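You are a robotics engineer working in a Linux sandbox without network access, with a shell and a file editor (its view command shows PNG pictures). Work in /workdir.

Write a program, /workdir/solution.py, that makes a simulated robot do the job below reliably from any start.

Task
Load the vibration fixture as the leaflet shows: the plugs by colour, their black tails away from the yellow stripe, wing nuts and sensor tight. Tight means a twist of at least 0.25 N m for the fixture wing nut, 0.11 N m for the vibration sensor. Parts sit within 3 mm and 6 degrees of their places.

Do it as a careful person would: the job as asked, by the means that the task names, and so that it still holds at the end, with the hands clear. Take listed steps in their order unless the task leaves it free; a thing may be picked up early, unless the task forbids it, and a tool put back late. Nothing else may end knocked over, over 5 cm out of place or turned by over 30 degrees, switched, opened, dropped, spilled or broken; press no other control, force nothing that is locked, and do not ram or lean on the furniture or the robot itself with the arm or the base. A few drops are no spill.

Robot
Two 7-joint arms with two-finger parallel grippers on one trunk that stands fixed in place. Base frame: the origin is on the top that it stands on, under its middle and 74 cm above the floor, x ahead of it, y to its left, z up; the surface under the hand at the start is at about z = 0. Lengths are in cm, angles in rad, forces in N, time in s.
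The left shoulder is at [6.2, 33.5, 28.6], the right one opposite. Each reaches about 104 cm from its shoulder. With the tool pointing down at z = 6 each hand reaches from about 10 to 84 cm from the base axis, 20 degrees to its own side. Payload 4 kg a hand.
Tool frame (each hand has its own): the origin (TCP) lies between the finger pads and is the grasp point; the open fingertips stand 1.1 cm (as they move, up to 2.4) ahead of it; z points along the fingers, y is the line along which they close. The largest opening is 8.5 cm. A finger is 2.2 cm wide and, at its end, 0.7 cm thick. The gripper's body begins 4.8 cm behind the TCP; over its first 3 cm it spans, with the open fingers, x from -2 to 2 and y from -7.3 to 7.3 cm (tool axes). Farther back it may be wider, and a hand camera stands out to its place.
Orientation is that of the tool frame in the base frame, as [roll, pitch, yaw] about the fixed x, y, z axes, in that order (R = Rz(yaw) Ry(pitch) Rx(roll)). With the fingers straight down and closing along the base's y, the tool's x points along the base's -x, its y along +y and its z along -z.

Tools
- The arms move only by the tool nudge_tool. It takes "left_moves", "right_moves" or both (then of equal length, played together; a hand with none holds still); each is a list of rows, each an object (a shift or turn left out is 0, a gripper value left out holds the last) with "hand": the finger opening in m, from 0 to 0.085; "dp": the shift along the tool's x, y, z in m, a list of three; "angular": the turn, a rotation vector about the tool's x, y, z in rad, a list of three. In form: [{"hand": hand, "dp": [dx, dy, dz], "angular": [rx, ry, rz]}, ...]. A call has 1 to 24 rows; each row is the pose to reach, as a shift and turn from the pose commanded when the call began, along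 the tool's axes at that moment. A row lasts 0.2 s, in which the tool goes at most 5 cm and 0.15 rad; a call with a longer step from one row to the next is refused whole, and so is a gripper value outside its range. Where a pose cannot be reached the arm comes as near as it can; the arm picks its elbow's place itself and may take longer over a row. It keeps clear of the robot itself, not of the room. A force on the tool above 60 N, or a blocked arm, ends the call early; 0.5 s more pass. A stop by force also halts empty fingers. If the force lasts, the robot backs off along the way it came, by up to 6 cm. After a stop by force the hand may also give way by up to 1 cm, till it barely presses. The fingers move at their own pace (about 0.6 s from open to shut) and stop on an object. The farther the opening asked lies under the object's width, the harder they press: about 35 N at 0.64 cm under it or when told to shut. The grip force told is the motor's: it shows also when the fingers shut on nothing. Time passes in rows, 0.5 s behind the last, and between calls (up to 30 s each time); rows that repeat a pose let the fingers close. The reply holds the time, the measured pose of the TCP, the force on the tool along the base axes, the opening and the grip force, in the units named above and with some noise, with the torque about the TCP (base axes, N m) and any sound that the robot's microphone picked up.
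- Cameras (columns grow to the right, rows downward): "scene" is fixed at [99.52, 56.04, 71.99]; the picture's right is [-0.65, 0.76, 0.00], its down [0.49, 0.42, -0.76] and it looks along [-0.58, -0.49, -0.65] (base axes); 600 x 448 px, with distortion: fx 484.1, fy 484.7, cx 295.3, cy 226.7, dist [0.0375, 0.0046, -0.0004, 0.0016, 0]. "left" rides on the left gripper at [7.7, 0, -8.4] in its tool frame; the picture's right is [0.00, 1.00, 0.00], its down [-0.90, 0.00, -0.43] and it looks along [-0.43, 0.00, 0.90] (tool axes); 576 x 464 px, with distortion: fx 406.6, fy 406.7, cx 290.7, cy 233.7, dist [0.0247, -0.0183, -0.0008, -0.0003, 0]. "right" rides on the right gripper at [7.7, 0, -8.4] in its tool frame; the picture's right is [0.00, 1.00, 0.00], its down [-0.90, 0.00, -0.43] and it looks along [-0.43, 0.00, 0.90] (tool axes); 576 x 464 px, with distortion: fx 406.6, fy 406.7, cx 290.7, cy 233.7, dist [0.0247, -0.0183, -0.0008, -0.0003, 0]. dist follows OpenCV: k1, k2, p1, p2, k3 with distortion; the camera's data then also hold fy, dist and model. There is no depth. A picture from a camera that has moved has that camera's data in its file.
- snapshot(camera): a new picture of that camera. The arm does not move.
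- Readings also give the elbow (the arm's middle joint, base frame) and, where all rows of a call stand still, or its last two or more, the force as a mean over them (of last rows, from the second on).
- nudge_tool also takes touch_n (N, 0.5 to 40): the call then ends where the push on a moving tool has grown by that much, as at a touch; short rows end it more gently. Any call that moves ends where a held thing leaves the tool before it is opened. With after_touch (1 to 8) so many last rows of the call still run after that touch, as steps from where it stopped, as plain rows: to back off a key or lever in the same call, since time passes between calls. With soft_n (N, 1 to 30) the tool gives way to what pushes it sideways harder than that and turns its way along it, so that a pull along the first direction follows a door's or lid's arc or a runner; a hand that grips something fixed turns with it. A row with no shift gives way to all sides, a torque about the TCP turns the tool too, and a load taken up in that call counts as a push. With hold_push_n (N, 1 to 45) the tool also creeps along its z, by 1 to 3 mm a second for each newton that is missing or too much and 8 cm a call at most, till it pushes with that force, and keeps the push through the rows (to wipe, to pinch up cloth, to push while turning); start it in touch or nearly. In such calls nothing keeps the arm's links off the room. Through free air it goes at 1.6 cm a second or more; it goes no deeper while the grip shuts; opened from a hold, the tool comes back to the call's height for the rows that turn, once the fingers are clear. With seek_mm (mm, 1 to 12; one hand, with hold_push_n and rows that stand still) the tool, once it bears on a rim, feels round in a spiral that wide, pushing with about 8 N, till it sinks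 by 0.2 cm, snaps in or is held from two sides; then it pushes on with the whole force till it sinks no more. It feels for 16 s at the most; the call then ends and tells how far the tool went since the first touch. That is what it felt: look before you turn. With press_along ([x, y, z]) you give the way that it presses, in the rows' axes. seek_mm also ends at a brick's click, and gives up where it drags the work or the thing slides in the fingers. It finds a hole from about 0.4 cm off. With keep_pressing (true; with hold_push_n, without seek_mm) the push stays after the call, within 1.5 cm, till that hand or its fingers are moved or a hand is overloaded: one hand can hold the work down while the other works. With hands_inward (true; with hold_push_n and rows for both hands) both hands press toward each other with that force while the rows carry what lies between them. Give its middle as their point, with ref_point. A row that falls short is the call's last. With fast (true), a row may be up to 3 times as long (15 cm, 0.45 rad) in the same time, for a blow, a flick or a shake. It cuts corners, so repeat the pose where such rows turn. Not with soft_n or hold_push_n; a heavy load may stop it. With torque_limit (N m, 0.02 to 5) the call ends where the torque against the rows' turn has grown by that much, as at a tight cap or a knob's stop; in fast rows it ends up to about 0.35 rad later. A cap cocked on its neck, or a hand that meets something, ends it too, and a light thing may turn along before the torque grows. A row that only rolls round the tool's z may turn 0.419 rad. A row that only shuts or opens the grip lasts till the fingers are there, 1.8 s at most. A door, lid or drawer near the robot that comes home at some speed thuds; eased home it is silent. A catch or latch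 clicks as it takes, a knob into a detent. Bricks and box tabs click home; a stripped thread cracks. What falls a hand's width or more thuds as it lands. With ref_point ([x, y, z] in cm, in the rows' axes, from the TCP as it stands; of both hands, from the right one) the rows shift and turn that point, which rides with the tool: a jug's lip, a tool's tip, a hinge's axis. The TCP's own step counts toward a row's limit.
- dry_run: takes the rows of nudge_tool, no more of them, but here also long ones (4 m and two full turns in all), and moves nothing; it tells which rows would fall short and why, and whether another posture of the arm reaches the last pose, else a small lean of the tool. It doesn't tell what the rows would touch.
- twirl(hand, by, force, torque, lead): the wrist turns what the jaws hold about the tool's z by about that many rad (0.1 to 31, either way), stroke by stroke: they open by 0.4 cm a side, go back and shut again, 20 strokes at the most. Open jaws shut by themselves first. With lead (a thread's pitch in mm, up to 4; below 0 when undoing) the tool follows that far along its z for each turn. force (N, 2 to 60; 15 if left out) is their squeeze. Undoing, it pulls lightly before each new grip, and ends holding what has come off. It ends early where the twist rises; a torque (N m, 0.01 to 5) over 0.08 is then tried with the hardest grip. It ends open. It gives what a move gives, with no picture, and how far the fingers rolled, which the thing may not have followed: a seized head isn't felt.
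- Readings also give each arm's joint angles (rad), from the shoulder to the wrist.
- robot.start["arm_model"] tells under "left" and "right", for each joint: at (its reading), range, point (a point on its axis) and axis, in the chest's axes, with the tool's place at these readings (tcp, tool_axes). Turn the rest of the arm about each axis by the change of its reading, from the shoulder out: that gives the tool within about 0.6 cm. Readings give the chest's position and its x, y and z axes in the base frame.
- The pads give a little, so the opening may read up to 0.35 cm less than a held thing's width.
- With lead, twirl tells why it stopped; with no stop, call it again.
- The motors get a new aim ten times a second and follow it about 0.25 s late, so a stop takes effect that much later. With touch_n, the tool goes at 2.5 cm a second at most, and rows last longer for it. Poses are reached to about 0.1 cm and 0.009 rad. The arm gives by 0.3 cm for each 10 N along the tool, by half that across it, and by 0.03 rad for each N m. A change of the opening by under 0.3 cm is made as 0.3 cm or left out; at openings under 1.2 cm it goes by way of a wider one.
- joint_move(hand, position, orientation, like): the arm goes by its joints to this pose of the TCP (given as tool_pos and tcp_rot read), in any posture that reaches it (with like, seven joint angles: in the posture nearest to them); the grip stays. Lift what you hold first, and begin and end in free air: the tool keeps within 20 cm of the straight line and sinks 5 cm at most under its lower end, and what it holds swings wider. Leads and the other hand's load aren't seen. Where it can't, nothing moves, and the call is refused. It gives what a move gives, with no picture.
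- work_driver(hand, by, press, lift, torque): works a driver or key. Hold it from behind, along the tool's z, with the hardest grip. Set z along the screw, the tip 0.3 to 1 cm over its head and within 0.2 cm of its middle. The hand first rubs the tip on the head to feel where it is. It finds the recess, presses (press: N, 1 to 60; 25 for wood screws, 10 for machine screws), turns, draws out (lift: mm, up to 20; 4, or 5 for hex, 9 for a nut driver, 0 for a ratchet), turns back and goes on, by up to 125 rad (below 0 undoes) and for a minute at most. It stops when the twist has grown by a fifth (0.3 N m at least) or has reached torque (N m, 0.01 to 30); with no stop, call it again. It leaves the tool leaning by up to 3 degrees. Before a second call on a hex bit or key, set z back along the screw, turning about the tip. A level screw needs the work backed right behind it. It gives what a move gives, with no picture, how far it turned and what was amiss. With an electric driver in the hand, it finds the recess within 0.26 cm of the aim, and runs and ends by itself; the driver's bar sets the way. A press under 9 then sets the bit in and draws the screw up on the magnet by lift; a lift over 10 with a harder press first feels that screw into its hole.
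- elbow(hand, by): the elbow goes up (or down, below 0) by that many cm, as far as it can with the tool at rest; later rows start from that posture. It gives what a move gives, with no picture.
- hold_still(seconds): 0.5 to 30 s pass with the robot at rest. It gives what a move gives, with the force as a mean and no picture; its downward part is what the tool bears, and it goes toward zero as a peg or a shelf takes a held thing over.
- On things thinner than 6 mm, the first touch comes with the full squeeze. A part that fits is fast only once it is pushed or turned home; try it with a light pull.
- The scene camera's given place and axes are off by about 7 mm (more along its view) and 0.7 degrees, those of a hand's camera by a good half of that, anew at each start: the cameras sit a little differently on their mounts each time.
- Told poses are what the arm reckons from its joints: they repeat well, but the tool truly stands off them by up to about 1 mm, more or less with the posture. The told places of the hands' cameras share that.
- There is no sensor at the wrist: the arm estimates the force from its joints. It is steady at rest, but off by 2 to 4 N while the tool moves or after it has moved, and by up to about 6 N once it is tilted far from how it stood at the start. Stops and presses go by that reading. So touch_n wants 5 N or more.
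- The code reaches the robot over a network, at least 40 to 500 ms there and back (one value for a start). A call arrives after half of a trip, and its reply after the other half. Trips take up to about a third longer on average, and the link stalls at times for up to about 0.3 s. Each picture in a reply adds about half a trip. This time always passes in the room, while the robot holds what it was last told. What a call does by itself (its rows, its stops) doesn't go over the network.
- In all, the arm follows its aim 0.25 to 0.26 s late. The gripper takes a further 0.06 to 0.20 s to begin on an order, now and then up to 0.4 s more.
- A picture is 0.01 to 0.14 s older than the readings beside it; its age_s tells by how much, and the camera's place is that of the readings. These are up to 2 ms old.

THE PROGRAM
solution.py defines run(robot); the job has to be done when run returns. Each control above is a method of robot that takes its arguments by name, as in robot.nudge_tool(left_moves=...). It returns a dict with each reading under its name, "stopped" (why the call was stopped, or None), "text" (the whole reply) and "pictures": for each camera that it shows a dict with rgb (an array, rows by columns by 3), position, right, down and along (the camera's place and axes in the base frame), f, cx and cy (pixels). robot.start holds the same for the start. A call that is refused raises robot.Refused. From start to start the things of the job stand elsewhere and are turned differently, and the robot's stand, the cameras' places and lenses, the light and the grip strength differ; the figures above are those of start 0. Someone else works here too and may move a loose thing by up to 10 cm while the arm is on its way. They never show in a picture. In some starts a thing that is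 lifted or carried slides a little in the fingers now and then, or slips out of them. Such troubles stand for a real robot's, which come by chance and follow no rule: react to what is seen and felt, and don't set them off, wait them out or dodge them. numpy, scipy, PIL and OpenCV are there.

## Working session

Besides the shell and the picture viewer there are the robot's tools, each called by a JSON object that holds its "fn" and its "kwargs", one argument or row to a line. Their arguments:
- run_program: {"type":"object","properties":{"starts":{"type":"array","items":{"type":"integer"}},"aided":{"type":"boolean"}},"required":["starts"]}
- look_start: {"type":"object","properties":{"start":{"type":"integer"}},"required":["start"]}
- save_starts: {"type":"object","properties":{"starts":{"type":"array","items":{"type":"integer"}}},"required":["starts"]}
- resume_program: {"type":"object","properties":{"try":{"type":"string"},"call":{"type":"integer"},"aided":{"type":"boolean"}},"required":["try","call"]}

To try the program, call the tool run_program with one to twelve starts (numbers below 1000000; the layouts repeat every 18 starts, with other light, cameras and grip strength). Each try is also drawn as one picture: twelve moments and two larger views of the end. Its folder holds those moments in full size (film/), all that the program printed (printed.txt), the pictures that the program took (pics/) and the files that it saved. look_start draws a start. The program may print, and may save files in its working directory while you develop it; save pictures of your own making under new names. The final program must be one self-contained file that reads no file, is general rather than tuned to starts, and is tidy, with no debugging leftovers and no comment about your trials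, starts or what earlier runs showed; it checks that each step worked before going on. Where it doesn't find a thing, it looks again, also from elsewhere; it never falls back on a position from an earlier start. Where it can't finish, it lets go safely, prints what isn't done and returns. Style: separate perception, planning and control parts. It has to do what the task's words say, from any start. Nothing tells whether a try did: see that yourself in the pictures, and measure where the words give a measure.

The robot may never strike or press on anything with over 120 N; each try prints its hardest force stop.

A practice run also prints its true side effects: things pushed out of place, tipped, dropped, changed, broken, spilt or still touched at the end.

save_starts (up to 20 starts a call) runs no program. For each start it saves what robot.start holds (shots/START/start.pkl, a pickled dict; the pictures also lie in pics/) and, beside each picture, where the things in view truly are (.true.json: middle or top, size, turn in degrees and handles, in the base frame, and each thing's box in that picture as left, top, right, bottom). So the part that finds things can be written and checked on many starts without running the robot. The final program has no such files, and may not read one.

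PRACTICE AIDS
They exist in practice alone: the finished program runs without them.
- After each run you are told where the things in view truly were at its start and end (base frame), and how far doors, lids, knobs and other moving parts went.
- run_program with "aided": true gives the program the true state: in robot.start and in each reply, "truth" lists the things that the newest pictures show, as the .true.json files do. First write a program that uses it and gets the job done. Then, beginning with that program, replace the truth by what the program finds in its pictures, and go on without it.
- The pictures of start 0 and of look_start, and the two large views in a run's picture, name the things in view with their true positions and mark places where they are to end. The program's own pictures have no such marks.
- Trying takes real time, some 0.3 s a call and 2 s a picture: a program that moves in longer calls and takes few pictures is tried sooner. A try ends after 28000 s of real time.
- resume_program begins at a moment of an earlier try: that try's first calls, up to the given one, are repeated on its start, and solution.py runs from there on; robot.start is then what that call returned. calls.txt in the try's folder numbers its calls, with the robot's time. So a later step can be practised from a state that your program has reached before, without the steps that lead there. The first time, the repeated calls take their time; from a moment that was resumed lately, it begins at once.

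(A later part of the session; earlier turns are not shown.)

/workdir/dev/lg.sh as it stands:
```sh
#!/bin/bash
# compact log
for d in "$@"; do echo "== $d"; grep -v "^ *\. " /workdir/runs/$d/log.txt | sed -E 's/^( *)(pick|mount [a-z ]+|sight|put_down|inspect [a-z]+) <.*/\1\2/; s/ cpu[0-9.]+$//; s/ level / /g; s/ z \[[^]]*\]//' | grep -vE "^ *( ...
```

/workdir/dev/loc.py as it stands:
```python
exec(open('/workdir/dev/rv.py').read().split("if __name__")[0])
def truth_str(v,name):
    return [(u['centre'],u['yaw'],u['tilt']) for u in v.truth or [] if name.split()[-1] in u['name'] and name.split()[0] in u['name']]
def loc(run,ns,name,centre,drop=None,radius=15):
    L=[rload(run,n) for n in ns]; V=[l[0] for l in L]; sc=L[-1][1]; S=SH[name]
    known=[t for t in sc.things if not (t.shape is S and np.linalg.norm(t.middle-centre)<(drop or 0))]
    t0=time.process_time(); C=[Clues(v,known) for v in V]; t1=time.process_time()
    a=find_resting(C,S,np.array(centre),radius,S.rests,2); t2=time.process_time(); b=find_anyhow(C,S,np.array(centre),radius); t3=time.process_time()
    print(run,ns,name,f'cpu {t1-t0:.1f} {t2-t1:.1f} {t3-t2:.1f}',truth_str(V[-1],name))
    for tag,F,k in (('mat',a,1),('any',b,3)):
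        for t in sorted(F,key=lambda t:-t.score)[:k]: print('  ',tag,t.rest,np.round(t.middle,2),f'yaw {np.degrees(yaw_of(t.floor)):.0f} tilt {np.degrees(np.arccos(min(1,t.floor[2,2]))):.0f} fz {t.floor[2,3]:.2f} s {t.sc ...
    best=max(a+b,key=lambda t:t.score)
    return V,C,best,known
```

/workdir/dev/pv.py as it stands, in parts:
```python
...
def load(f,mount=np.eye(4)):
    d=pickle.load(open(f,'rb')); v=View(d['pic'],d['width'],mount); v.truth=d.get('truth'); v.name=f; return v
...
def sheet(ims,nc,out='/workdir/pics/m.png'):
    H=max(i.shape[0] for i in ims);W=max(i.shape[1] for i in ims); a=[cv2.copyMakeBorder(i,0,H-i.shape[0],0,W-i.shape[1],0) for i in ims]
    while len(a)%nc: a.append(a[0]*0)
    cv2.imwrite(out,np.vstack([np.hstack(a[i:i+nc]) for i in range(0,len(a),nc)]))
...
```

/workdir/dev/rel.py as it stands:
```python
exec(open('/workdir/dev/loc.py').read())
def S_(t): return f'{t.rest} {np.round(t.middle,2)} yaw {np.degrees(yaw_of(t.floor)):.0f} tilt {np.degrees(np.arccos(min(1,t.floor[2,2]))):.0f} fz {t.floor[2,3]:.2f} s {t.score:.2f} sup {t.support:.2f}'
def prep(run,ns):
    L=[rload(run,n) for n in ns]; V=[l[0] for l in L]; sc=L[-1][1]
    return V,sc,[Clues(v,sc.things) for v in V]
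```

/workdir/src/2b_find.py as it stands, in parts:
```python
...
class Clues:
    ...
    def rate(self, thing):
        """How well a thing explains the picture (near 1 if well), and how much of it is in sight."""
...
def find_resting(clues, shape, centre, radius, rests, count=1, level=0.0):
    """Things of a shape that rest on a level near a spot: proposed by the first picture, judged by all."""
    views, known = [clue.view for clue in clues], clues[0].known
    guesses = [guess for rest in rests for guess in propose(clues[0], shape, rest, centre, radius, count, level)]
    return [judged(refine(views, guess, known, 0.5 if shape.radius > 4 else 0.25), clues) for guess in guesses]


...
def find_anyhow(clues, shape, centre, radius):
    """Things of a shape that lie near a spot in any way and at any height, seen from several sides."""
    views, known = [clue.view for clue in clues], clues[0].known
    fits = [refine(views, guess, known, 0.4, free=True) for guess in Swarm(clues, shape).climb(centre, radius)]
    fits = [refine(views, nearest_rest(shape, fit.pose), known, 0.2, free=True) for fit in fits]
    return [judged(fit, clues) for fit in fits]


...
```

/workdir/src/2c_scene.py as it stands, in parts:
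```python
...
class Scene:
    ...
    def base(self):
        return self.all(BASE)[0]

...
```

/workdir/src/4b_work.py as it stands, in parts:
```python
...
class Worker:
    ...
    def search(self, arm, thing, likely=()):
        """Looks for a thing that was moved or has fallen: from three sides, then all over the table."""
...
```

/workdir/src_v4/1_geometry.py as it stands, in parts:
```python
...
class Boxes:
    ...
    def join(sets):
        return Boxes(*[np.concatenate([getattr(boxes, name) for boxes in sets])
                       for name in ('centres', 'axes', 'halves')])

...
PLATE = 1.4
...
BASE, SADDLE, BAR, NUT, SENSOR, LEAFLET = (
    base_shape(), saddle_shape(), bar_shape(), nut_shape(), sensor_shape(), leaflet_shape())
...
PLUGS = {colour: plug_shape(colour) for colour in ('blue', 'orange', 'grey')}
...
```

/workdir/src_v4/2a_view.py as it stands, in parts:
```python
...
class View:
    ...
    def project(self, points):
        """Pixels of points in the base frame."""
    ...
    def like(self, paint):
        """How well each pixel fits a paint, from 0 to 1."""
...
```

{"fn": "run_program", "kwargs": {
  "starts": [0,3,4,8,11,13,14,6],
  "aided": true
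}}

```text
start 0: the program ran to its end; ended at 1496 s after 812 calls; force stops 0; side effects: none; picture: runs/029_start0/film.png
truly, at the start (base frame, cm): fixture base middle [44.9, 12.6, 5.7], turned 3.0 degrees; plug saddle middle [68.0, 8.5, 1.8], turned -174.0 degrees; blue field plug middle [24.3, 7.6, 1.4], turned -169.0 degrees; orange field plug middle [17.7, 7.7, 1.4], turned 173.0 degrees; grey field plug middle [5.1, 10.7, 1.4], turned -65.0 degrees; plug saddle middle [65.0, 28.5, 1.8], turned 10.0 degrees; grey field plug middle [20.1, -6.2, 1.4], turned 179.0 degrees; blue field plug middle [9.8, -2.2, 1.4], turned 7.0 degrees; orange field plug middle [27.6, -6.8, 1.4], turned -169.0 degrees; clamp bar middle [66.5, -9.2, 1.0], turned -9.0 degrees; fixture wing nut middle [41.5, 2.2, 0.9], turned 146.0 degrees; fixture wing nut middle [48.3, -6.2, 0.9], turned -21.0 degrees; vibration sensor middle [33.2, -4.1, 0.9], turned -84.0 degrees; leaflet middle [50.8, -26.5, 13.3], turned 180.0 degrees; patch chart middle [37.0, -50.1, 13.3], turned 0.0 degrees
truly, at the end (base frame, cm): fixture base middle [44.9, 12.7, 5.7], turned 3.0 degrees; plug saddle middle [45.0, 12.7, 6.8], turned -177.0 degrees; blue field plug middle [40.4, 13.6, 3.6], turned 1.0 degrees; orange field plug middle [44.9, 13.8, 3.6], turned 2.0 degrees; grey field plug middle [40.3, 13.7, 7.2], turned 4.0 degrees; plug saddle middle [45.0, 12.6, 3.2], turned 2.0 degrees; grey field plug middle [49.6, 14.1, 3.6], turned -177.0 degrees; blue field plug middle [45.0, 13.9, 7.2], turned 3.0 degrees; orange field plug middle [49.6, 14.1, 7.2], turned 3.0 degrees; clamp bar middle [44.9, 12.7, 9.6], turned 2.0 degrees; fixture wing nut middle [53.7, 13.0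, 10.9], turned 4.0 degrees; fixture wing nut middle [36.1, 12.3, 10.9], turned 5.0 degrees; vibration sensor middle [42.8, 17.0, 3.0], turned -1.0 degrees; patch chart middle [37.0, -50.1, 13.3], turned 0.0 degrees
Looking for it: INJECTED grey plug.
Looking for it: INJECTED wing nut.
Looking for it: INJECTED sensor.
Looking for it: INJECTED sensor.
Looking for it: INJECTED sensor.
Looking for it: INJECTED sensor.
Looking for it: INJECTED sensor.
Looking for it: INJECTED sensor.
Stopped: no way was found to take a sensor to its seat. Not done: vibration sensor.

start 3: the program ran to its end; ended at 1394 s after 660 calls; force stops 0; side effects: none; picture: runs/029_start3/film.png
truly, at the start (base frame, cm): fixture base middle [51.9, 7.4, 5.7], turned 170.0 degrees; plug saddle middle [70.3, 27.4, 1.8], turned -28.0 degrees; blue field plug middle [36.0, 8.1, 1.4], turned 178.0 degrees; orange field plug middle [37.7, 22.4, 1.4], turned -66.0 degrees; grey field plug middle [26.1, 8.7, 1.4], turned 42.0 degrees; plug saddle middle [76.7, 6.1, 1.8], turned -130.0 degrees; grey field plug middle [31.1, -15.9, 1.4], turned -153.0 degrees; blue field plug middle [16.0, 9.9, 1.4], turned -150.0 degrees; orange field plug middle [36.7, -5.2, 1.4], turned 172.0 degrees; clamp bar middle [80.8, -10.5, 1.0], turned -166.0 degrees; fixture wing nut middle [61.0, -5.3, 0.9], turned -137.0 degrees; fixture wing nut middle [59.1, -12.7, 0.9], turned 53.0 degrees; vibration sensor middle [48.1, -8.5, 0.9], turned 10.0 degrees; leaflet middle [60.6, -26.9, 13.3], turned -179.0 degrees; patch chart middle [47.0, -50.1, 13.3], turned 0.0 degrees
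truly, at the end (base frame, cm): fixture base middle [51.9, 7.4, 5.7], turned 170.0 degrees; plug saddle middle [52.0, 7.5, 3.2], turned -10.0 degrees; blue field plug middle [51.7, 6.3, 7.2], turned 170.0 degrees; orange field plug middle [47.1, 7.1, 7.2], turned 169.0 degrees; grey field plug middle [47.2, 7.1, 3.6], turned 168.0 degrees; plug saddle middle [51.9, 7.5, 6.8], turned 170.0 degrees; grey field plug middle [56.2, 5.5, 7.2], turned 170.0 degrees; blue field plug middle [56.4, 5.5, 3.6], turned 170.0 degrees; orange field plug middle [51.8, 6.3, 3.6], turned 172.0 degrees; clamp bar middle [51.9, 7.5, 9.6], turned 170.0 degrees; fixture wing nut middle [60.6, 5.9, 10.9], turned 80.0 degrees; fixture wing nut middle [43.2, 9.0, 10.9], turned 137.0 degrees; vibration sensor middle [51.9, 7.5, 11.4], turned 140.0 degrees; patch chart middle [47.0, -50.1, 13.3], turned 0.0 degrees
Looking for it: the grey plug slipped out of the fingers.
Looking for it: INJECTED blue plug.
Looking for it: INJECTED wing nut.
Looking for it: the wing nut slipped out of the fingers.

start 4: the program ran to its end; ended at 747 s after 382 calls; force stops 0; side effects: none; picture: runs/029_start4/film.png
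truly, at the start (base frame, cm): fixture base middle [48.0, 5.0, 5.7], turned -180.0 degrees; plug saddle middle [56.2, 22.4, 1.8], turned 118.0 degrees; blue field plug middle [31.7, 3.2, 1.4], turned 30.0 degrees; orange field plug middle [24.0, 12.0, 1.4], turned 164.0 degrees; grey field plug middle [15.1, 9.1, 1.4], turned -9.0 degrees; plug saddle middle [83.9, 3.3, 1.8], turned 23.0 degrees; grey field plug middle [24.3, -8.2, 1.4], turned -180.0 degrees; blue field plug middle [14.8, -4.3, 1.4], turned 33.0 degrees; orange field plug middle [31.9, -7.4, 1.4], turned 122.0 degrees; clamp bar middle [67.2, 1.7, 1.0], turned -89.0 degrees; fixture wing nut middle [43.7, -11.5, 0.9], turned 143.0 degrees; fixture wing nut middle [46.7, -5.9, 0.9], turned -144.0 degrees; vibration sensor middle [40.7, -6.0, 0.9], turned -157.0 degrees; leaflet middle [48.0, -26.9, 13.3], turned -180.0 degrees; patch chart middle [42.0, -50.1, 13.3], turned 0.0 degrees
truly, at the end (base frame, cm): fixture base middle [48.0, 5.0, 5.7], turned -180.0 degrees; plug saddle middle [47.9, 5.1, 3.2], turned -180.0 degrees; blue field plug middle [52.5, 3.9, 3.6], turned 0.0 degrees; orange field plug middle [43.3, 3.9, 7.2], turned 180.0 degrees; grey field plug middle [43.3, 3.9, 3.6], turned 180.0 degrees; plug saddle middle [47.9, 5.1, 6.8], turned 0.0 degrees; grey field plug middle [52.5, 3.8, 7.2], turned 180.0 degrees; blue field plug middle [47.9, 3.9, 7.2], turned 180.0 degrees; orange field plug middle [47.9, 3.9, 3.6], turned -180.0 degrees; clamp bar middle [48.0, 5.0, 9.6], turned 0.0 degrees; fixture wing nut middle [44.2, -6.9, 0.8], turned 79.0 degrees; fixture wing nut middle [46.6, -6.2, 0.8], turned -141.0 degrees; vibration sensor middle [40.7, -6.0, 0.9], turned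 -157.0 degrees; patch chart middle [42.0, -50.1, 13.3], turned 0.0 degrees
Looking for it: the saddle slipped out of the fingers.
Looking for it: INJECTED blue plug.
Looking for it: INJECTED blue plug.
Looking for it: the grey plug slipped out of the fingers.
Looking for it: INJECTED wing nut.
Stopped: no way was found to take a wing nut to its seat. Not done: left wing nut, right wing nut, vibration sensor.

start 8: the program ran to its end; ended at 1274 s after 691 calls; force stops 0; side effects: none; picture: runs/029_start8/film.png
truly, at the start (base frame, cm): fixture base middle [48.0, 16.2, 5.7], turned -101.0 degrees; plug saddle middle [74.5, 23.9, 1.8], turned 163.0 degrees; blue field plug middle [30.3, 17.0, 1.4], turned -117.0 degrees; orange field plug middle [28.0, 9.7, 1.4], turned -94.0 degrees; grey field plug middle [13.5, 2.1, 1.4], turned -13.0 degrees; plug saddle middle [70.9, 4.6, 1.8], turned 172.0 degrees; grey field plug middle [25.6, 1.3, 1.4], turned 178.0 degrees; blue field plug middle [21.0, -10.4, 1.4], turned 155.0 degrees; orange field plug middle [36.2, -1.5, 1.4], turned -177.0 degrees; clamp bar middle [72.9, -7.9, 1.0], turned 14.0 degrees; fixture wing nut middle [51.0, -9.0, 0.9], turned -121.0 degrees; fixture wing nut middle [51.7, -1.9, 0.9], turned -139.0 degrees; vibration sensor middle [41.6, -11.3, 0.9], turned -51.0 degrees; leaflet middle [48.0, -26.9, 13.3], turned -180.0 degrees
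truly, at the end (base frame, cm): fixture base middle [48.0, 16.2, 5.7], turned -101.0 degrees; plug saddle middle [48.1, 16.3, 6.8], turned -101.0 degrees; blue field plug middle [49.3, 16.0, 7.2], turned -100.0 degrees; orange field plug middle [48.4, 11.5, 7.2], turned -101.0 degrees; grey field plug middle [50.2, 20.5, 7.2], turned -101.0 degrees; plug saddle middle [48.1, 16.2, 3.2], turned -101.0 degrees; grey field plug middle [48.4, 11.5, 3.6], turned -100.0 degrees; blue field plug middle [50.2, 20.6, 3.6], turned -100.0 degrees; orange field plug middle [49.4, 16.0, 3.6], turned -100.0 degrees; clamp bar middle [48.1, 16.3, 9.6], turned -101.0 degrees; fixture wing nut middle [49.6, 24.8, 10.9], turned 8.0 degrees; fixture wing nut middle [46.4, 7.5, 10.9], turned 21.0 degrees; vibration sensor middle [48.1, 16.3, 11.4], turned -101.0 degrees; patch chart middle [42.0, -50.1, 13.3], turned 0.0 degrees
Looking for it: the sensor slipped out of the fingers.
Looking for it: INJECTED sensor.
Looking for it: the sensor slipped out of the fingers.
Looking for it: INJECTED sensor.
Looking for it: the sensor slipped out of the fingers.

start 11: the program ran to its end; ended at 556 s after 268 calls; force stops 0; side effects: none; picture: runs/029_start11/film.png
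truly, at the start (base frame, cm): fixture base middle [22.2, -15.1, 5.7], turned -141.0 degrees; plug saddle middle [14.0, 9.8, 1.8], turned 120.0 degrees; blue field plug middle [25.6, -30.1, 1.4], turned 82.0 degrees; orange field plug middle [31.9, -38.3, 1.4], turned 18.0 degrees; grey field plug middle [27.0, -54.1, 1.4], turned 32.0 degrees; plug saddle middle [27.3, 9.4, 1.8], turned -90.0 degrees; grey field plug middle [45.7, -42.0, 1.4], turned -110.0 degrees; blue field plug middle [36.8, -50.1, 1.4], turned -113.0 degrees; orange field plug middle [45.4, -33.8, 1.4], turned 107.0 degrees; clamp bar middle [49.5, 13.8, 1.0], turned -158.0 degrees; fixture wing nut middle [48.9, 0.1, 0.9], turned 6.0 degrees; fixture wing nut middle [45.0, -15.5, 1.0], turned -122.0 degrees; vibration sensor middle [45.0, -25.8, 0.9], turned 31.0 degrees; leaflet middle [62.1, -25.5, 13.3], turned -89.0 degrees
truly, at the end (base frame, cm): fixture base middle [22.2, -15.1, 5.7], turned -141.0 degrees; plug saddle middle [14.0, 9.8, 1.8], turned 120.0 degrees; blue field plug middle [26.5, -13.0, 3.6], turned -140.0 degrees; orange field plug middle [31.9, -38.3, 1.4], turned 18.0 degrees; grey field plug middle [27.0, -54.1, 1.4], turned 32.0 degrees; plug saddle middle [22.2, -15.0, 3.2], turned 39.0 degrees; grey field plug middle [16.5, -14.6, 3.6], turned 107.0 degrees; blue field plug middle [36.8, -50.1, 1.4], turned -113.0 degrees; orange field plug middle [22.9, -15.9, 3.6], turned -142.0 degrees; clamp bar middle [49.5, 13.8, 1.0], turned -158.0 degrees; fixture wing nut middle [48.9, 0.1, 0.9], turned 6.0 degrees; fixture wing nut middle [45.0, -15.5, 1.0], turned -122.0 degrees; vibration sensor middle [45.0, -25.8, 0.9], turned 31.0 degrees; connector holder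 middle [28.5, 42.0, 1.3], turned -90.0 degrees; clamp knob middle [41.0, 44.0, 1.0], turned -90.0 degrees
Looking for it: INJECTED grey plug.
Stopped: a grey plug is nowhere to be seen. Not done: lower grey plug, upper saddle, upper grey plug, upper blue plug, upper orange plug, clamp bar, left wing nut, right wing nut, vibration sensor.

start 13: the program ran to its end; ended at 1907 s after 1050 calls; force stops 0; side effects: none; picture: runs/029_start13/film.png
truly, at the start (base frame, cm): fixture base middle [49.7, 18.5, 5.7], turned 14.0 degrees; plug saddle middle [78.8, 19.5, 1.8], turned 88.0 degrees; blue field plug middle [31.1, 19.1, 1.4], turned -5.0 degrees; orange field plug middle [24.6, 7.3, 1.4], turned 177.0 degrees; grey field plug middle [10.8, 7.1, 1.4], turned -102.0 degrees; plug saddle middle [85.1, 2.9, 1.8], turned -173.0 degrees; grey field plug middle [36.0, -2.0, 1.4], turned 6.0 degrees; blue field plug middle [10.7, -3.1, 1.4], turned -97.0 degrees; orange field plug middle [29.2, -5.9, 1.4], turned -157.0 degrees; clamp bar middle [68.8, -9.2, 1.0], turned -19.0 degrees; fixture wing nut middle [43.0, 4.6, 0.9], turned -170.0 degrees; fixture wing nut middle [43.4, -2.3, 0.9], turned 94.0 degrees; vibration sensor middle [48.7, -10.5, 0.9], turned 171.0 degrees; leaflet middle [52.3, -27.4, 13.3], turned -179.0 degrees; patch chart middle [42.0, -50.1, 13.3], turned 0.0 degrees
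truly, at the end (base frame, cm): fixture base middle [49.7, 18.6, 5.7], turned 14.0 degrees; plug saddle middle [49.7, 18.5, 6.8], turned 14.0 degrees; blue field plug middle [45.0, 18.6, 3.6], turned 14.0 degrees; orange field plug middle [53.9, 20.8, 7.2], turned 12.0 degrees; grey field plug middle [44.9, 18.6, 7.2], turned 14.0 degrees; plug saddle middle [49.8, 18.5, 3.2], turned 14.0 degrees; grey field plug middle [53.9, 20.8, 3.6], turned 14.0 degrees; blue field plug middle [49.4, 19.7, 7.2], turned 16.0 degrees; orange field plug middle [49.4, 19.8, 3.6], turned 16.0 degrees; clamp bar middle [49.7, 18.6, 9.6], turned 14.0 degrees; fixture wing nut middle [58.2, 20.7, 10.9], turned 10.0 degrees; fixture wing nut middle [41.1, 16.4, 10.9], turned 7.0 degrees; vibration sensor middle [49.7, 18.6, 11.4], turned -75.0 degrees; patch chart middle [42.0, -50.1, 13.3], turned 0.0 degrees
Looking for it: the saddle slipped out of the fingers.
Looking for it: the saddle slipped out of the fingers.
Trying again: the orange plug is not seen in the fingers.
Looking for it: INJECTED wing nut.
Looking for it: INJECTED wing nut.
Looking for it: INJECTED wing nut.
Looking for it: the wing nut slipped out of the fingers.
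Looking for it: the wing nut slipped out of the fingers.
Looking for it: the wing nut slipped out of the fingers.
Looking for it: the sensor slipped out of the fingers.
Looking for it: INJECTED sensor.
Looking for it: the sensor slipped out of the fingers.
Looking for it: INJECTED sensor.
Looking for it: INJECTED sensor.

start 14: the program ran to its end; ended at 946 s after 441 calls; force stops 0; side effects: none; picture: runs/029_start14/film.png
truly, at the start (base frame, cm): fixture base middle [19.6, -3.4, 5.7], turned 174.0 degrees; plug saddle middle [23.8, 15.5, 1.8], turned 94.0 degrees; blue field plug middle [12.0, -22.4, 1.4], turned 57.0 degrees; orange field plug middle [26.4, -30.3, 1.4], turned -71.0 degrees; grey field plug middle [19.8, -41.0, 1.4], turned -171.0 degrees; plug saddle middle [33.1, 21.9, 1.8], turned -89.0 degrees; grey field plug middle [42.2, -27.1, 1.4], turned -110.0 degrees; blue field plug middle [32.0, -39.9, 1.4], turned -108.0 degrees; orange field plug middle [28.5, -16.4, 1.4], turned 33.0 degrees; clamp bar middle [48.3, 22.3, 1.0], turned 39.0 degrees; fixture wing nut middle [39.1, -3.4, 0.9], turned 88.0 degrees; fixture wing nut middle [44.5, -3.3, 1.0], turned -115.0 degrees; vibration sensor middle [40.3, -14.2, 0.9], turned -107.0 degrees; leaflet middle [59.6, -14.7, 13.3], turned -90.0 degrees
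truly, at the end (base frame, cm): fixture base middle [19.6, -3.4, 5.7], turned 174.0 degrees; plug saddle middle [19.6, -3.3, 6.8], turned 174.0 degrees; blue field plug middle [24.2, -5.1, 3.6], turned 174.0 degrees; orange field plug middle [19.6, -4.6, 3.6], turned 174.0 degrees; grey field plug middle [24.1, -5.0, 7.2], turned -6.0 degrees; plug saddle middle [19.7, -3.3, 3.2], turned -6.0 degrees; grey field plug middle [14.9, -4.0, 3.6], turned 172.0 degrees; blue field plug middle [19.4, -4.6, 7.2], turned 174.0 degrees; orange field plug middle [14.9, -4.1, 7.2], turned 174.0 degrees; clamp bar middle [19.6, -3.3, 9.6], turned 174.0 degrees; fixture wing nut middle [12.3, -10.7, 1.0], turned -176.0 degrees; fixture wing nut middle [28.4, -4.3, 10.9], turned 136.0 degrees; vibration sensor middle [40.3, -14.2, 0.9], turned -107.0 degrees
Looking for it: INJECTED grey plug.
Looking for it: INJECTED blue plug.
Looking for it: INJECTED wing nut.
Stopped: no way was found to take a wing nut to its seat. Not done: right wing nut, vibration sensor.

start 6: the program ran to its end; ended at 496 s after 284 calls; force stops 0; side effects: none; picture: runs/029_start6/film.png
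truly, at the start (base frame, cm): fixture base middle [45.3, 17.3, 5.7], turned 64.0 degrees; plug saddle middle [74.7, 19.6, 1.8], turned -44.0 degrees; blue field plug middle [31.5, 12.1, 1.4], turned -168.0 degrees; orange field plug middle [17.7, 14.3, 1.4], turned -59.0 degrees; grey field plug middle [8.7, -9.0, 1.4], turned 14.0 degrees; plug saddle middle [78.7, 2.1, 1.8], turned 157.0 degrees; grey field plug middle [17.5, -17.5, 1.4], turned 140.0 degrees; blue field plug middle [18.8, -4.1, 1.4], turned 173.0 degrees; orange field plug middle [34.7, -4.8, 1.4], turned -88.0 degrees; clamp bar middle [59.2, 8.1, 1.0], turned -87.0 degrees; fixture wing nut middle [56.1, -6.3, 0.9], turned 58.0 degrees; fixture wing nut middle [41.4, 1.6, 0.9], turned 74.0 degrees; vibration sensor middle [38.3, -12.7, 0.9], turned 149.0 degrees; leaflet middle [48.0, -26.9, 13.3], turned -180.0 degrees
truly, at the end (base frame, cm): fixture base middle [45.3, 17.3, 5.7], turned 64.0 degrees; plug saddle middle [45.4, 17.3, 3.2], turned -116.0 degrees; blue field plug middle [42.3, 13.7, 3.6], turned 66.0 degrees; orange field plug middle [44.3, 17.9, 3.6], turned 64.0 degrees; grey field plug middle [42.3, 13.6, 7.2], turned 65.0 degrees; plug saddle middle [45.4, 17.3, 6.8], turned 65.0 degrees; grey field plug middle [46.3, 22.0, 3.6], turned 65.0 degrees; blue field plug middle [44.3, 17.8, 7.2], turned 65.0 degrees; orange field plug middle [46.3, 21.9, 7.2], turned 64.0 degrees; clamp bar middle [51.2, 13.6, 2.0], turned -102.0 degrees; fixture wing nut middle [56.1, -6.3, 0.9], turned 58.0 degrees; fixture wing nut middle [41.4, 1.6, 0.9], turned 74.0 degrees; vibration sensor middle [38.3, -12.7, 0.9], turned 149.0 degrees; patch chart middle [42.0, -50.1, 13.3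], turned 0.0 degrees
Looking for it: INJECTED orange plug.
Looking for it: INJECTED orange plug.
Looking for it: the clamp bar slipped out of the fingers.
Stopped: no way was found to take a clamp bar to its seat. Not done: clamp bar, left wing nut, right wing nut, vibration sensor.
```

```bash
cd /workdir && for s in 6 4 11 14 0; do W=250 dev/lg.sh 029_start$s | tail -7; python -c "
import pickle;print('views',len(pickle.load(open('runs/029_start$s/meta.pkl','rb'))))"; done
```

```text
mount clamp bar
    !! Slipped the clamp bar slipped out of the fingers
  !! Slipped the clamp bar slipped out of the fingers
search left <clamp bar [46.49, 16.5, 16.84] yaw 67.3 t0 s0.84/0.97> [[45.33, 17.32, 8.6]]
  relocate [v55,v56,v57] <clamp bar [51.07, 13.72, 1.35] yaw 78.6 t164 s0.70/0.95> [46.49, 16.5, 16.84] [[45.33, 17.32, 8.6]] -> True  d[-0.78, -5.5, -13.64] r[-163.3, -16.9, -3.0] sup0.95 TRUE [51.2, 13.6, 2.0] yaw -102.0 tilt 15
  !! Trouble no way was found to take a clamp bar to its seat
END sim 495.6 real 660 cpu 96 undone ['clamp bar', 'left wing nut', 'right wing nut', 'vibration sensor']
views 58
mount left wing nut
  INJECTED at [-0.0, 0.5, 0.0]
  !! Slipped INJECTED wing nut
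search right <wing nut upright [47.91, 4.65, 14.33] yaw 119.9 t0 s0.68/0.74> [[56.7, 5.09, 10.62],[56.7, 5.09, 10.62],[56.7, 5.09, 10.62],[56.7, 5.09, 10.62],[56.7, 5.09, 10.62],[56.7, 5.09, 10.62]]
  relocate [v72,v73,v74] <wing nut rolled left [44.11, -6.98, 0.84] yaw -9.3 t0 s0.69/0.66> [47.91, 4.65, 14.33] [[56.7, 5.09, 10.62],[56.7, 5.09, 10.62],[56.7, 5.09, 10.62],[56.7, 5.09, 10.62],[56.7, 5.09, 10.62],[56.7, 5.09, 10.62]] -> True  d[-7.5
  !! Trouble no way was found to take a wing nut to its seat
END sim 746.7 real 848 cpu 114 undone ['left wing nut', 'right wing nut', 'vibration sensor']
views 75
  relocate [v34,v35,v36] <grey plug [20.68, -14.75, 7.1] yaw -50.6 t0 s0.84/0.64> [22.15, -15.02, 5.75] [[18.69, -17.91, 3.6]] -> False  d[0.0, -0.0, 0.0] r[0.0, 0.0, -0.0] sup0.64 TRUE [16.5, -14.6, 3.6] yaw 107.0 tilt 163
  relocate [v37,v38,v39] <grey plug [20.68, -14.75, 7.1] yaw -50.6 t0 s0.84/0.64> [20.68, -14.75, 7.1] [[18.69, -17.91, 3.6]] -> False  d[0.0, -0.0, 0.0] r[0.0, 0.0, -0.0] sup0.64 TRUE [16.5, -14.6, 3.6] yaw 107.0 tilt 163
  relocate [v40,v41,v42] <grey plug [20.68, -14.75, 7.1] yaw -50.6 t0 s0.84/0.64> [22.15, -15.02, 5.75] [[18.69, -17.91, 3.6]] -> False  d[0.0, -0.0, 0.0] r[0.0, 0.0, -0.0] sup0.64 TRUE [16.5, -14.6, 3.6] yaw 107.0 tilt 163
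    take_stock [v43,v44,v45,v46,v47,v48,v49,v50,v51] -> None 
    take_stock [v52,v53,v54,v55,v56,v57,v58,v59,v60] -> None 
    take_stock [v61,v62,v63,v64,v65,v66,v67,v68,v69] -> None 
END sim 556.0 real 680 cpu 119 undone ['lower grey plug', 'upper saddle', 'upper grey plug', 'upper blue plug', 'upper orange plug', 'clamp bar', 'left wing nut', 'right wing nut', 'vibration sensor']
views 70
mount right wing nut
  INJECTED at [9.5, 3.2, 0.0]
  !! Slipped INJECTED wing nut
search left <wing nut upright [9.83, -5.7, 14.33] yaw -125.9 t0 s0.59/0.62> [[10.84, -2.58, 10.62],[10.84, -2.58, 10.62],[10.84, -2.58, 10.62],[10.84, -2.58, 10.62],[10.84, -2.58, 10.62],[10.84, -2.58, 10.62]]
  relocate [v68,v69,v70] <wing nut upright [12.25, -10.78, 1.01] yaw -176.2 t0 s0.72/0.74> [9.83, -5.7, 14.33] [[10.84, -2.58, 10.62],[10.84, -2.58, 10.62],[10.84, -2.58, 10.62],[10.84, -2.58, 10.62],[10.84, -2.58, 10.62],[10.84, -2.58, 10.62]] -> Tr
  !! Trouble no way was found to take a wing nut to its seat
END sim 945.6 real 1097 cpu 114 undone ['right wing nut', 'vibration sensor']
views 71
  INJECTED at [-2.0, 4.6, 0.0]
  !! Slipped INJECTED sensor
search left <sensor upright [42.67, 17.11, 14.88] yaw -147.6 t0 s0.83/0.79> [[44.93, 12.66, 10.12],[44.93, 12.66, 10.12],[44.93, 12.66, 10.12],[44.93, 12.66, 10.12],[44.93, 12.66, 10.12],[44.93, 12.66, 10.12]]
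  relocate [v114,v115,v116] <sensor upright [42.67, 17.11, 14.88] yaw -147.6 t0 s0.83/0.79> [42.67, 17.11, 14.88] [[44.93, 12.66, 10.12],[44.93, 12.66, 10.12],[44.93, 12.66, 10.12],[44.93, 12.66, 10.12],[44.93, 12.66, 10.12],[44.93, 12.66, 10.12]] ->
  relocate [v117,v118,v119] <sensor upright [42.69, 17.03, 2.96] yaw 146.9 t0 s0.59/0.58> [44.89, 12.6, 5.75] [[44.93, 12.66, 10.12],[44.93, 12.66, 10.12],[44.93, 12.66, 10.12],[44.93, 12.66, 10.12],[44.93, 12.66, 10.12],[44.93, 12.66, 10.12]] -> Tru
  !! Trouble no way was found to take a sensor to its seat
END sim 1495.6 real 1684 cpu 200 undone ['vibration sensor']
views 120
```

```bash
cd /workdir && python dev/rv.py 3 1 029_start6:55 029_start6:57 029_start4:72 029_start11:31 029_start11:34 029_start14:68
```

```text
(no output)
```

View /workdir/pics/m.png

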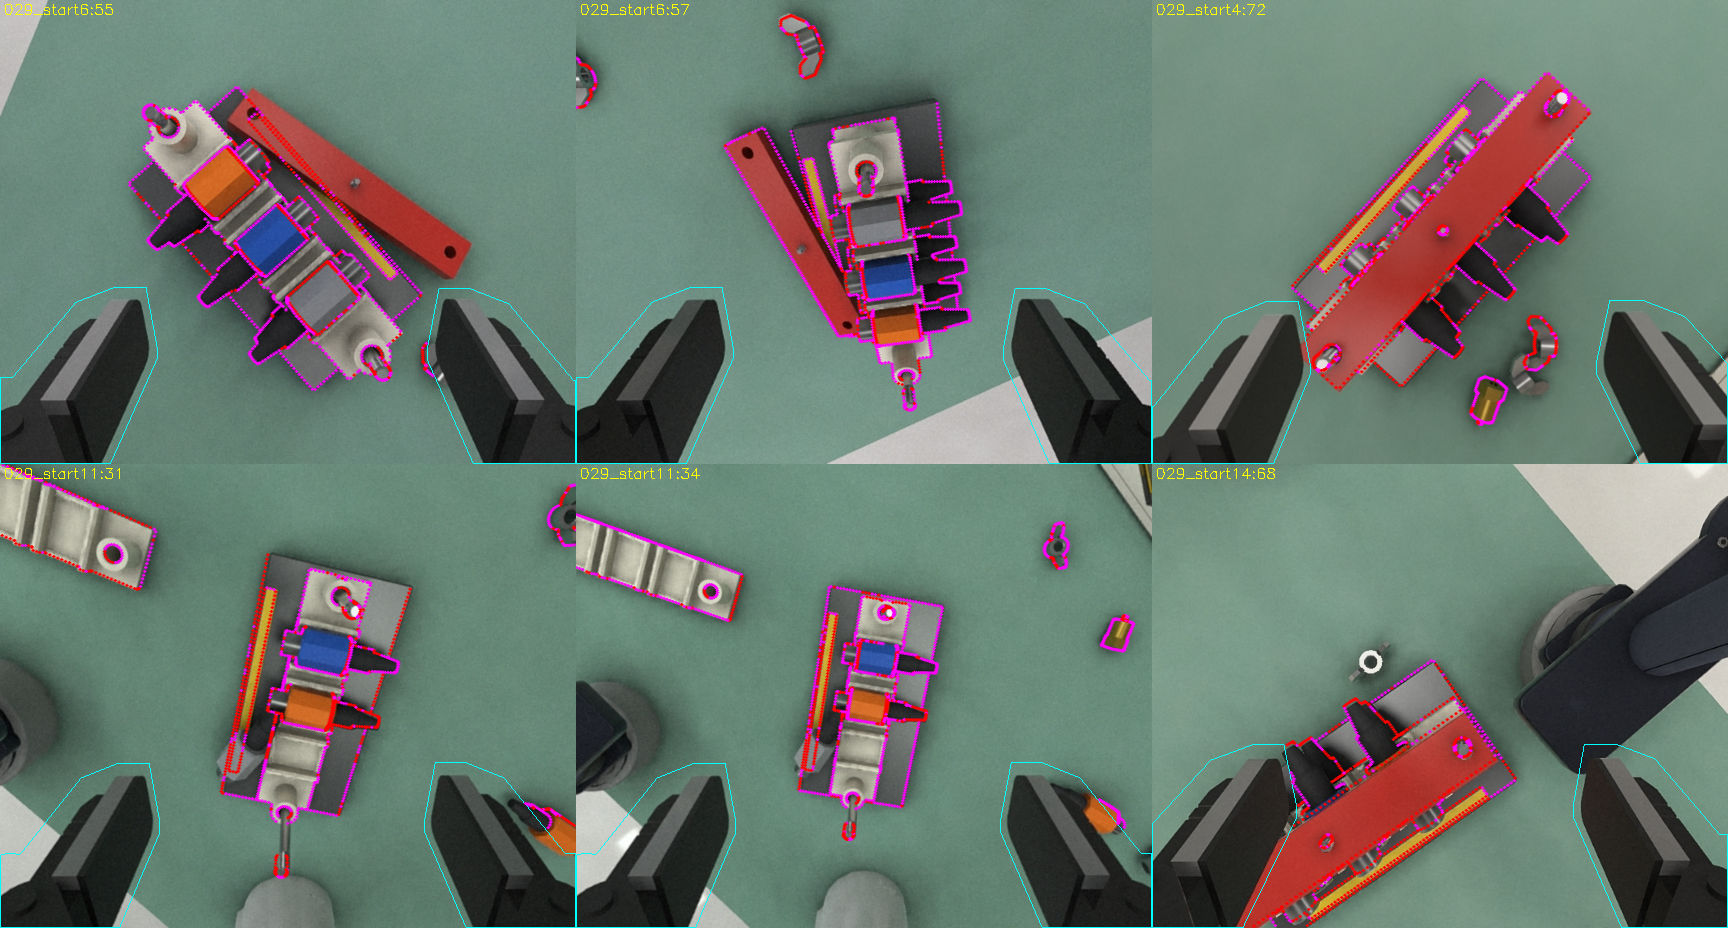

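```bash
cd /workdir && python - <<'E'
exec(open('/workdir/dev/rel.py').read())
S=PLUGS['grey']
for ns in ([31,32,33],[34,35,36],[37,38,39],[40,41,42]):
    V,sc,C=prep('029_start11',ns); print(ns,truth_str(V[-1],'grey plug')[:2])
    F=find_resting(C,S,sc.base.middle,12,S.rests,2,PLATE)+find_anyhow(C,S,sc.base.middle,16)
    for t in sorted(F,key=lambda t:-t.score)[:3]: print('  ',S_(t),[np.round(c.rate(t),2).tolist() for c in C])
V,sc,C=prep('029_start6',[55,56,57])
F=find_anyhow(C,BAR,sc.base.middle,16)
for t in sorted(F,key=lambda t:-t.score)[:8]: print('  ',S_(t),[np.round(c.rate(t),2).tolist() for c in C])
V,sc,C=prep('029_start11',[31,32,33])
ims=[]
for v,c in zip(V,C):
    p=v.project(np.array([[16.5,-14.6,3.6]]))[0].astype(int); w=np.s_[max(p[1]-70,0):p[1]+70,max(p[0]-70,0):p[0]+70]
    for im in (v.rgb[...,::-1],np.dstack([c.unexplained*255]*3),np.dstack([v.like('grey')*255]*3),np.dstack([v.like('dark')*255]*3)): ims.append(cv2.resize(im[w].astype(np.uint8),None,fx=2.2,fy=2.2))
sheet(ims,4)
E
```

```text
[31, 32, 33] [([27.0, -54.1, 1.4], 32.0, 0), ([16.5, -14.6, 3.6], 107.0, 163)]
   level [ 16.66 -14.78   2.8 ] yaw 15 tilt 0 fz 1.40 s 0.35 sup 0.38 [[0.47999998927116394, 0.9300000071525574], [0.3400000035762787, 0.9700000286102295], [0.4300000071525574, 0.9100000262260437]]
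   level [ 20.56 -20.84   2.8 ] yaw -143 tilt 0 fz 1.40 s 0.26 sup 0.27 [[0.3799999952316284, 0.8999999761581421], [0.30000001192092896, 0.9200000166893005], [0.27000001072883606, 0.9900000095367432]]
   level [  6.63 -30.9    1.5 ] yaw -23 tilt 17 fz 0.16 s 0.08 sup 0.09 [[0.09000000357627869, 0.9300000071525574], [0.10999999940395355, 0.8999999761581421], [0.09000000357627869, 0.9399999976158142]]
[34, 35, 36] [([27.0, -54.1, 1.4], 32.0, 0), ([16.5, -14.6, 3.6], 107.0, 163)]
   level [ 16.52 -14.69   2.8 ] yaw 19 tilt 0 fz 1.40 s 0.35 sup 0.45 [[0.47999998927116394, 0.9399999976158142], [0.3499999940395355, 0.9700000286102295], [0.4000000059604645, 0.9200000166893005]]
   level [ 13.33 -15.48   2.8 ] yaw -170 tilt 0 fz 1.40 s 0.25 sup 0.24 [[0.3799999952316284, 1.0], [0.28999999165534973, 1.0], [0.27000001072883606, 0.9900000095367432]]
   level [  7.45 -31.46   3.05] yaw -42 tilt 24 fz 1.78 s 0.08 sup 0.10 [[0.07999999821186066, 0.9800000190734863], [0.07999999821186066, 1.0], [0.12999999523162842, 1.0]]
[37, 38, 39] [([27.0, -54.1, 1.4], 32.0, 0), ([16.5, -14.6, 3.6], 107.0, 163)]
   level [ 16.63 -14.55   2.8 ] yaw 17 tilt 0 fz 1.40 s 0.39 sup 0.45 [[0.5299999713897705, 0.949999988079071], [0.4399999976158142, 0.8899999856948853], [0.4000000059604645, 0.9599999785423279]]
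   level [ 13.84 -15.43   2.8 ] yaw -163 tilt 0 fz 1.40 s 0.31 sup 0.30 [[0.41999998688697815, 1.0], [0.3499999940395355, 1.0], [0.3700000047683716, 1.0]]
   level [  7.55 -31.55   1.67] yaw -31 tilt 4 fz 0.28 s 0.12 sup 0.08 [[0.0, 0.0], [0.20000000298023224, 1.0], [0.10000000149011612, 0.8799999952316284]]
[40, 41, 42] [([27.0, -54.1, 1.4], 32.0, 0), ([16.5, -14.6, 3.6], 107.0, 163)]
   level [ 16.68 -14.63   2.8 ] yaw 17 tilt 0 fz 1.40 s 0.39 sup 0.67 [[0.49000000953674316, 0.9399999976158142], [0.3700000047683716, 0.8899999856948853], [0.4000000059604645, 0.9599999785423279]]
   level [ 13.46 -16.15   2.79] yaw -152 tilt 0 fz 1.40 s 0.26 sup 0.21 [[0.3799999952316284, 1.0], [0.27000001072883606, 1.0], [0.3100000023841858, 1.0]]
   level [  7.01 -32.89   3.62] yaw -23 tilt 16 fz 2.28 s 0.07 sup 0.03 [[0.03999999910593033, 1.0], [0.1899999976158142, 1.0], [0.05000000074505806, 1.0]]
   level [51.07 13.72  1.35] yaw -101 tilt 164 fz 2.27 s 0.70 sup 0.95 [[0.7099999785423279, 1.0], [0.7900000214576721, 0.9800000190734863], [0.6200000047683716, 0.9700000286102295]]
   level [51.07 13.72  1.35] yaw 79 tilt 164 fz 2.27 s 0.70 sup 0.95 [[0.7099999785423279, 1.0], [0.7900000214576721, 0.9800000190734863], [0.6200000047683716, 0.9700000286102295]]
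   level [51.07 13.72  1.35] yaw 79 tilt 164 fz 2.27 s 0.70 sup 0.95 [[0.7099999785423279, 1.0], [0.7900000214576721, 0.9800000190734863], [0.6200000047683716, 0.9700000286102295]]
   level [51.24 13.65  1.97] yaw 79 tilt 14 fz 1.05 s 0.69 sup 0.96 [[0.699999988079071, 1.0], [0.7699999809265137, 0.9800000190734863], [0.6100000143051147, 0.9700000286102295]]
   level [51.24 13.65  1.97] yaw 79 tilt 14 fz 1.05 s 0.69 sup 0.96 [[0.699999988079071, 1.0], [0.7699999809265137, 0.9800000190734863], [0.6100000143051147, 0.9700000286102295]]
   level [51.24 13.65  1.97] yaw -101 tilt 14 fz 1.05 s 0.69 sup 0.96 [[0.699999988079071, 1.0], [0.7699999809265137, 0.9800000190734863], [0.6100000143051147, 0.9700000286102295]]
   level [51.24 13.65  1.97] yaw 79 tilt 15 fz 1.05 s 0.69 sup 0.96 [[0.699999988079071, 1.0], [0.7699999809265137, 0.9800000190734863], [0.6100000143051147, 0.9700000286102295]]
   level [51.24 13.65  1.97] yaw -101 tilt 15 fz 1.05 s 0.69 sup 0.95 [[0.699999988079071, 1.0], [0.7699999809265137, 0.9800000190734863], [0.6100000143051147, 0.9700000286102295]]
```

View /workdir/pics/m.png

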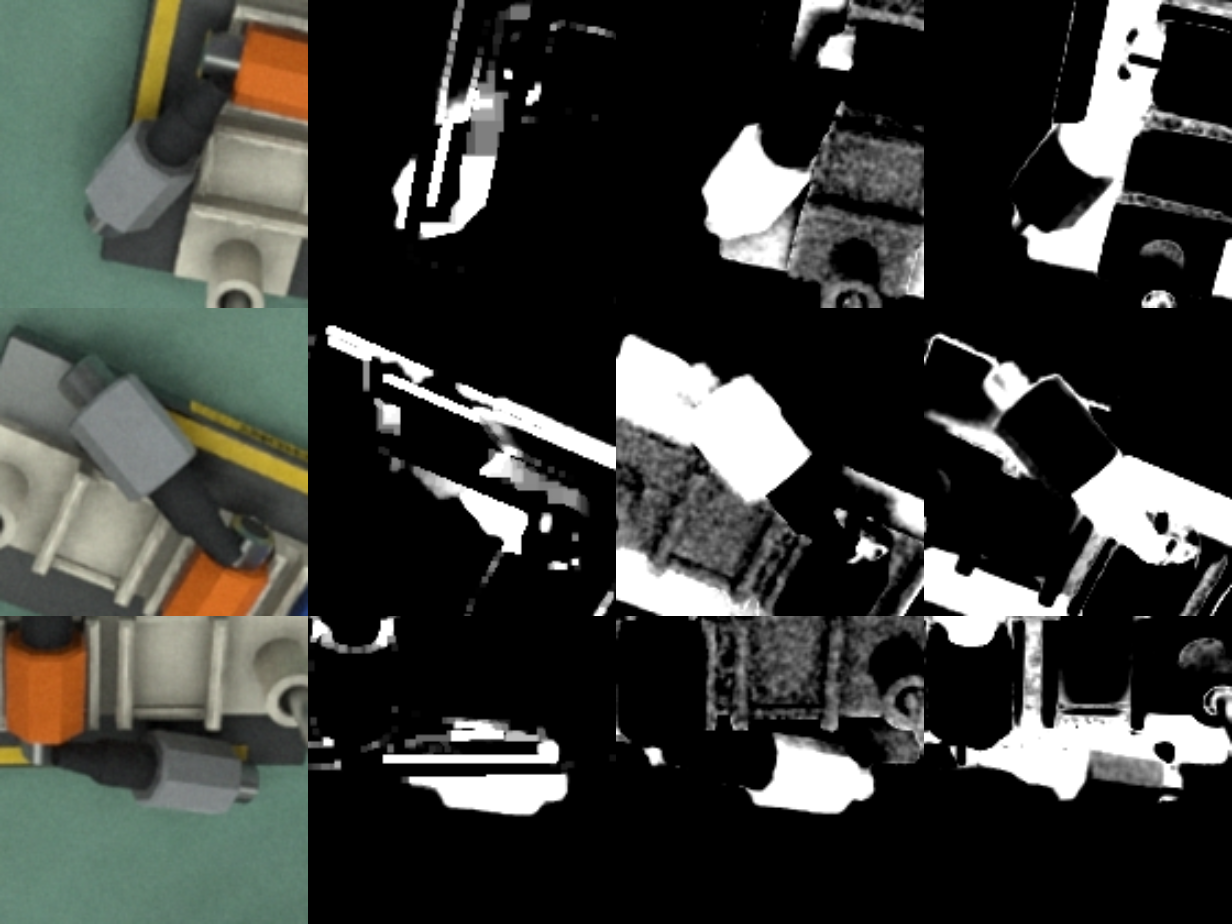

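```bash
cd /workdir && cat > dev/land.py <<'E'
import re,sys,glob,numpy as np
for d in sorted(sum([glob.glob('/workdir/runs/'+p) for p in sys.argv[1:]],[])):
    L=open(d+'/log.txt').read().split('\n'); base=None; inj=None; out=[]
    for i,l in enumerate(L):
        m=re.search(r'track_fixture.*TRUE \[(.*?)\] yaw (\S+)',l)
        if m: base=(np.array(eval(m[1])),np.radians(float(m[2])))
        if 'INJECTED' in l: inj=True
        m=re.match(r' *search \w+ <(.*?) (?:level|upright|rolled|nose|inverted).*?\[(.*?)\]',l)
        if m and base:
            R=[x for x in L[i+1:i+80] if 'relocate' in x]
            t=re.search(r'-> (\w+).*TRUE \[(.*?)\] yaw \S+ tilt (\d+)',R[0]) if R else None
            if not t: continue
            f=lambda p:(lambda z:f'({z.real:.0f},{z.imag:.0f},{p[2]:.0f})')(complex(*(np.array(p)-base[0])[:2])*np.exp(-1j*base[1]))
            out.append(f"{'i' if inj else 'R'}:{m[1].split()[-1]}{f(eval(m[2]))}>{f(eval(t[2]))}t{t[3]}{'' if t[1]=='True' else '?'}"); inj=None
    print(d[-11:],' '.join(out))
E
python dev/land.py '029*'
```

```text
/029_start0 i:plug(-5,3,7)>(-10,6,3)t133 i:nut(3,-2,14)>(-0,-10,1)t90 i:sensor(-5,-2,15)>(-13,-17,2)t0 i:sensor(-6,2,15)>(-6,2,11)t0 i:sensor(7,-2,15)>(7,-13,1)t92 i:sensor(-8,-3,15)>(-3,-16,1)t93 i:sensor(8,4,15)>(8,3,3)t0 R:sensor(8,4,3)>(8,3,3)t0 i:sensor(-2,5,15)>(-2,4,3)t0?
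029_start11 i:plug(1,-1,7)>(4,-4,4)t163?
029_start13 i:nut(-8,-0,14)>(-18,-4,1)t90 i:nut(-3,-5,14)>(-5,-5,2)t90? R:nut(-5,-5,2)>(-5,-5,2)t90? i:nut(-8,-4,14)>(-6,-7,1)t90 R:nut(-6,-7,1)>(-6,-7,1)t90 R:nut(7,-18,0)>(6,-18,1)t0 R:nut(-10,-12,4)>(-10,-12,1)t90 R:nut(-13,-17,4)>(-13,-18,1)t0 R:sensor(-6,-23,5)>(-7,-23,2)t0 i:sensor(4,-5,15)>(3,-8,1)t92 R:sensor(1,-2,14)>(7,-8,1)t92 i:sensor(-4,-1,15)>(-4,-1,11)t0 i:sensor(3,4,15)>(9,14,1)t92
029_start14 i:plug(2,5,11)>(6,10,1)t135 i:plug(6,-0,11)>(5,-0,7)t7 i:nut(9,3,14)>(6,8,1)t0
/029_start3 R:plug(25,3,5)>(27,4,1)t45 i:plug(6,2,11)>(5,12,1)t45 i:nut(8,-2,14)>(19,-12,1)t90 R:nut(22,-12,4)>(25,-14,1)t90
/029_start4 R:saddle(0,-0,7)>(-0,0,3)t0 i:plug(4,-0,7)>(5,-0,4)t7 i:plug(-7,5,7)>(-11,10,1)t135 R:plug(10,7,9)>(18,13,1)t0 i:nut(0,0,14)>(4,12,1)t90
/029_start6 i:plug(1,5,7)>(-1,6,3)t48 i:plug(4,0,11)>(5,1,7)t45 R:bar(-0,-1,17)>(-1,-7,2)t15
/029_start8 R:bar(19,29,1)>(23,20,1)t0 R:sensor(21,1,4)>(18,0,1)t92 i:sensor(-4,-4,15)>(-5,-20,1)t92 R:sensor(-5,-20,4)>(-4,-18,1)t93 i:sensor(2,-2,15)>(3,-9,1)t92 R:sensor(-1,-3,14)>(-2,-8,2)t0
```

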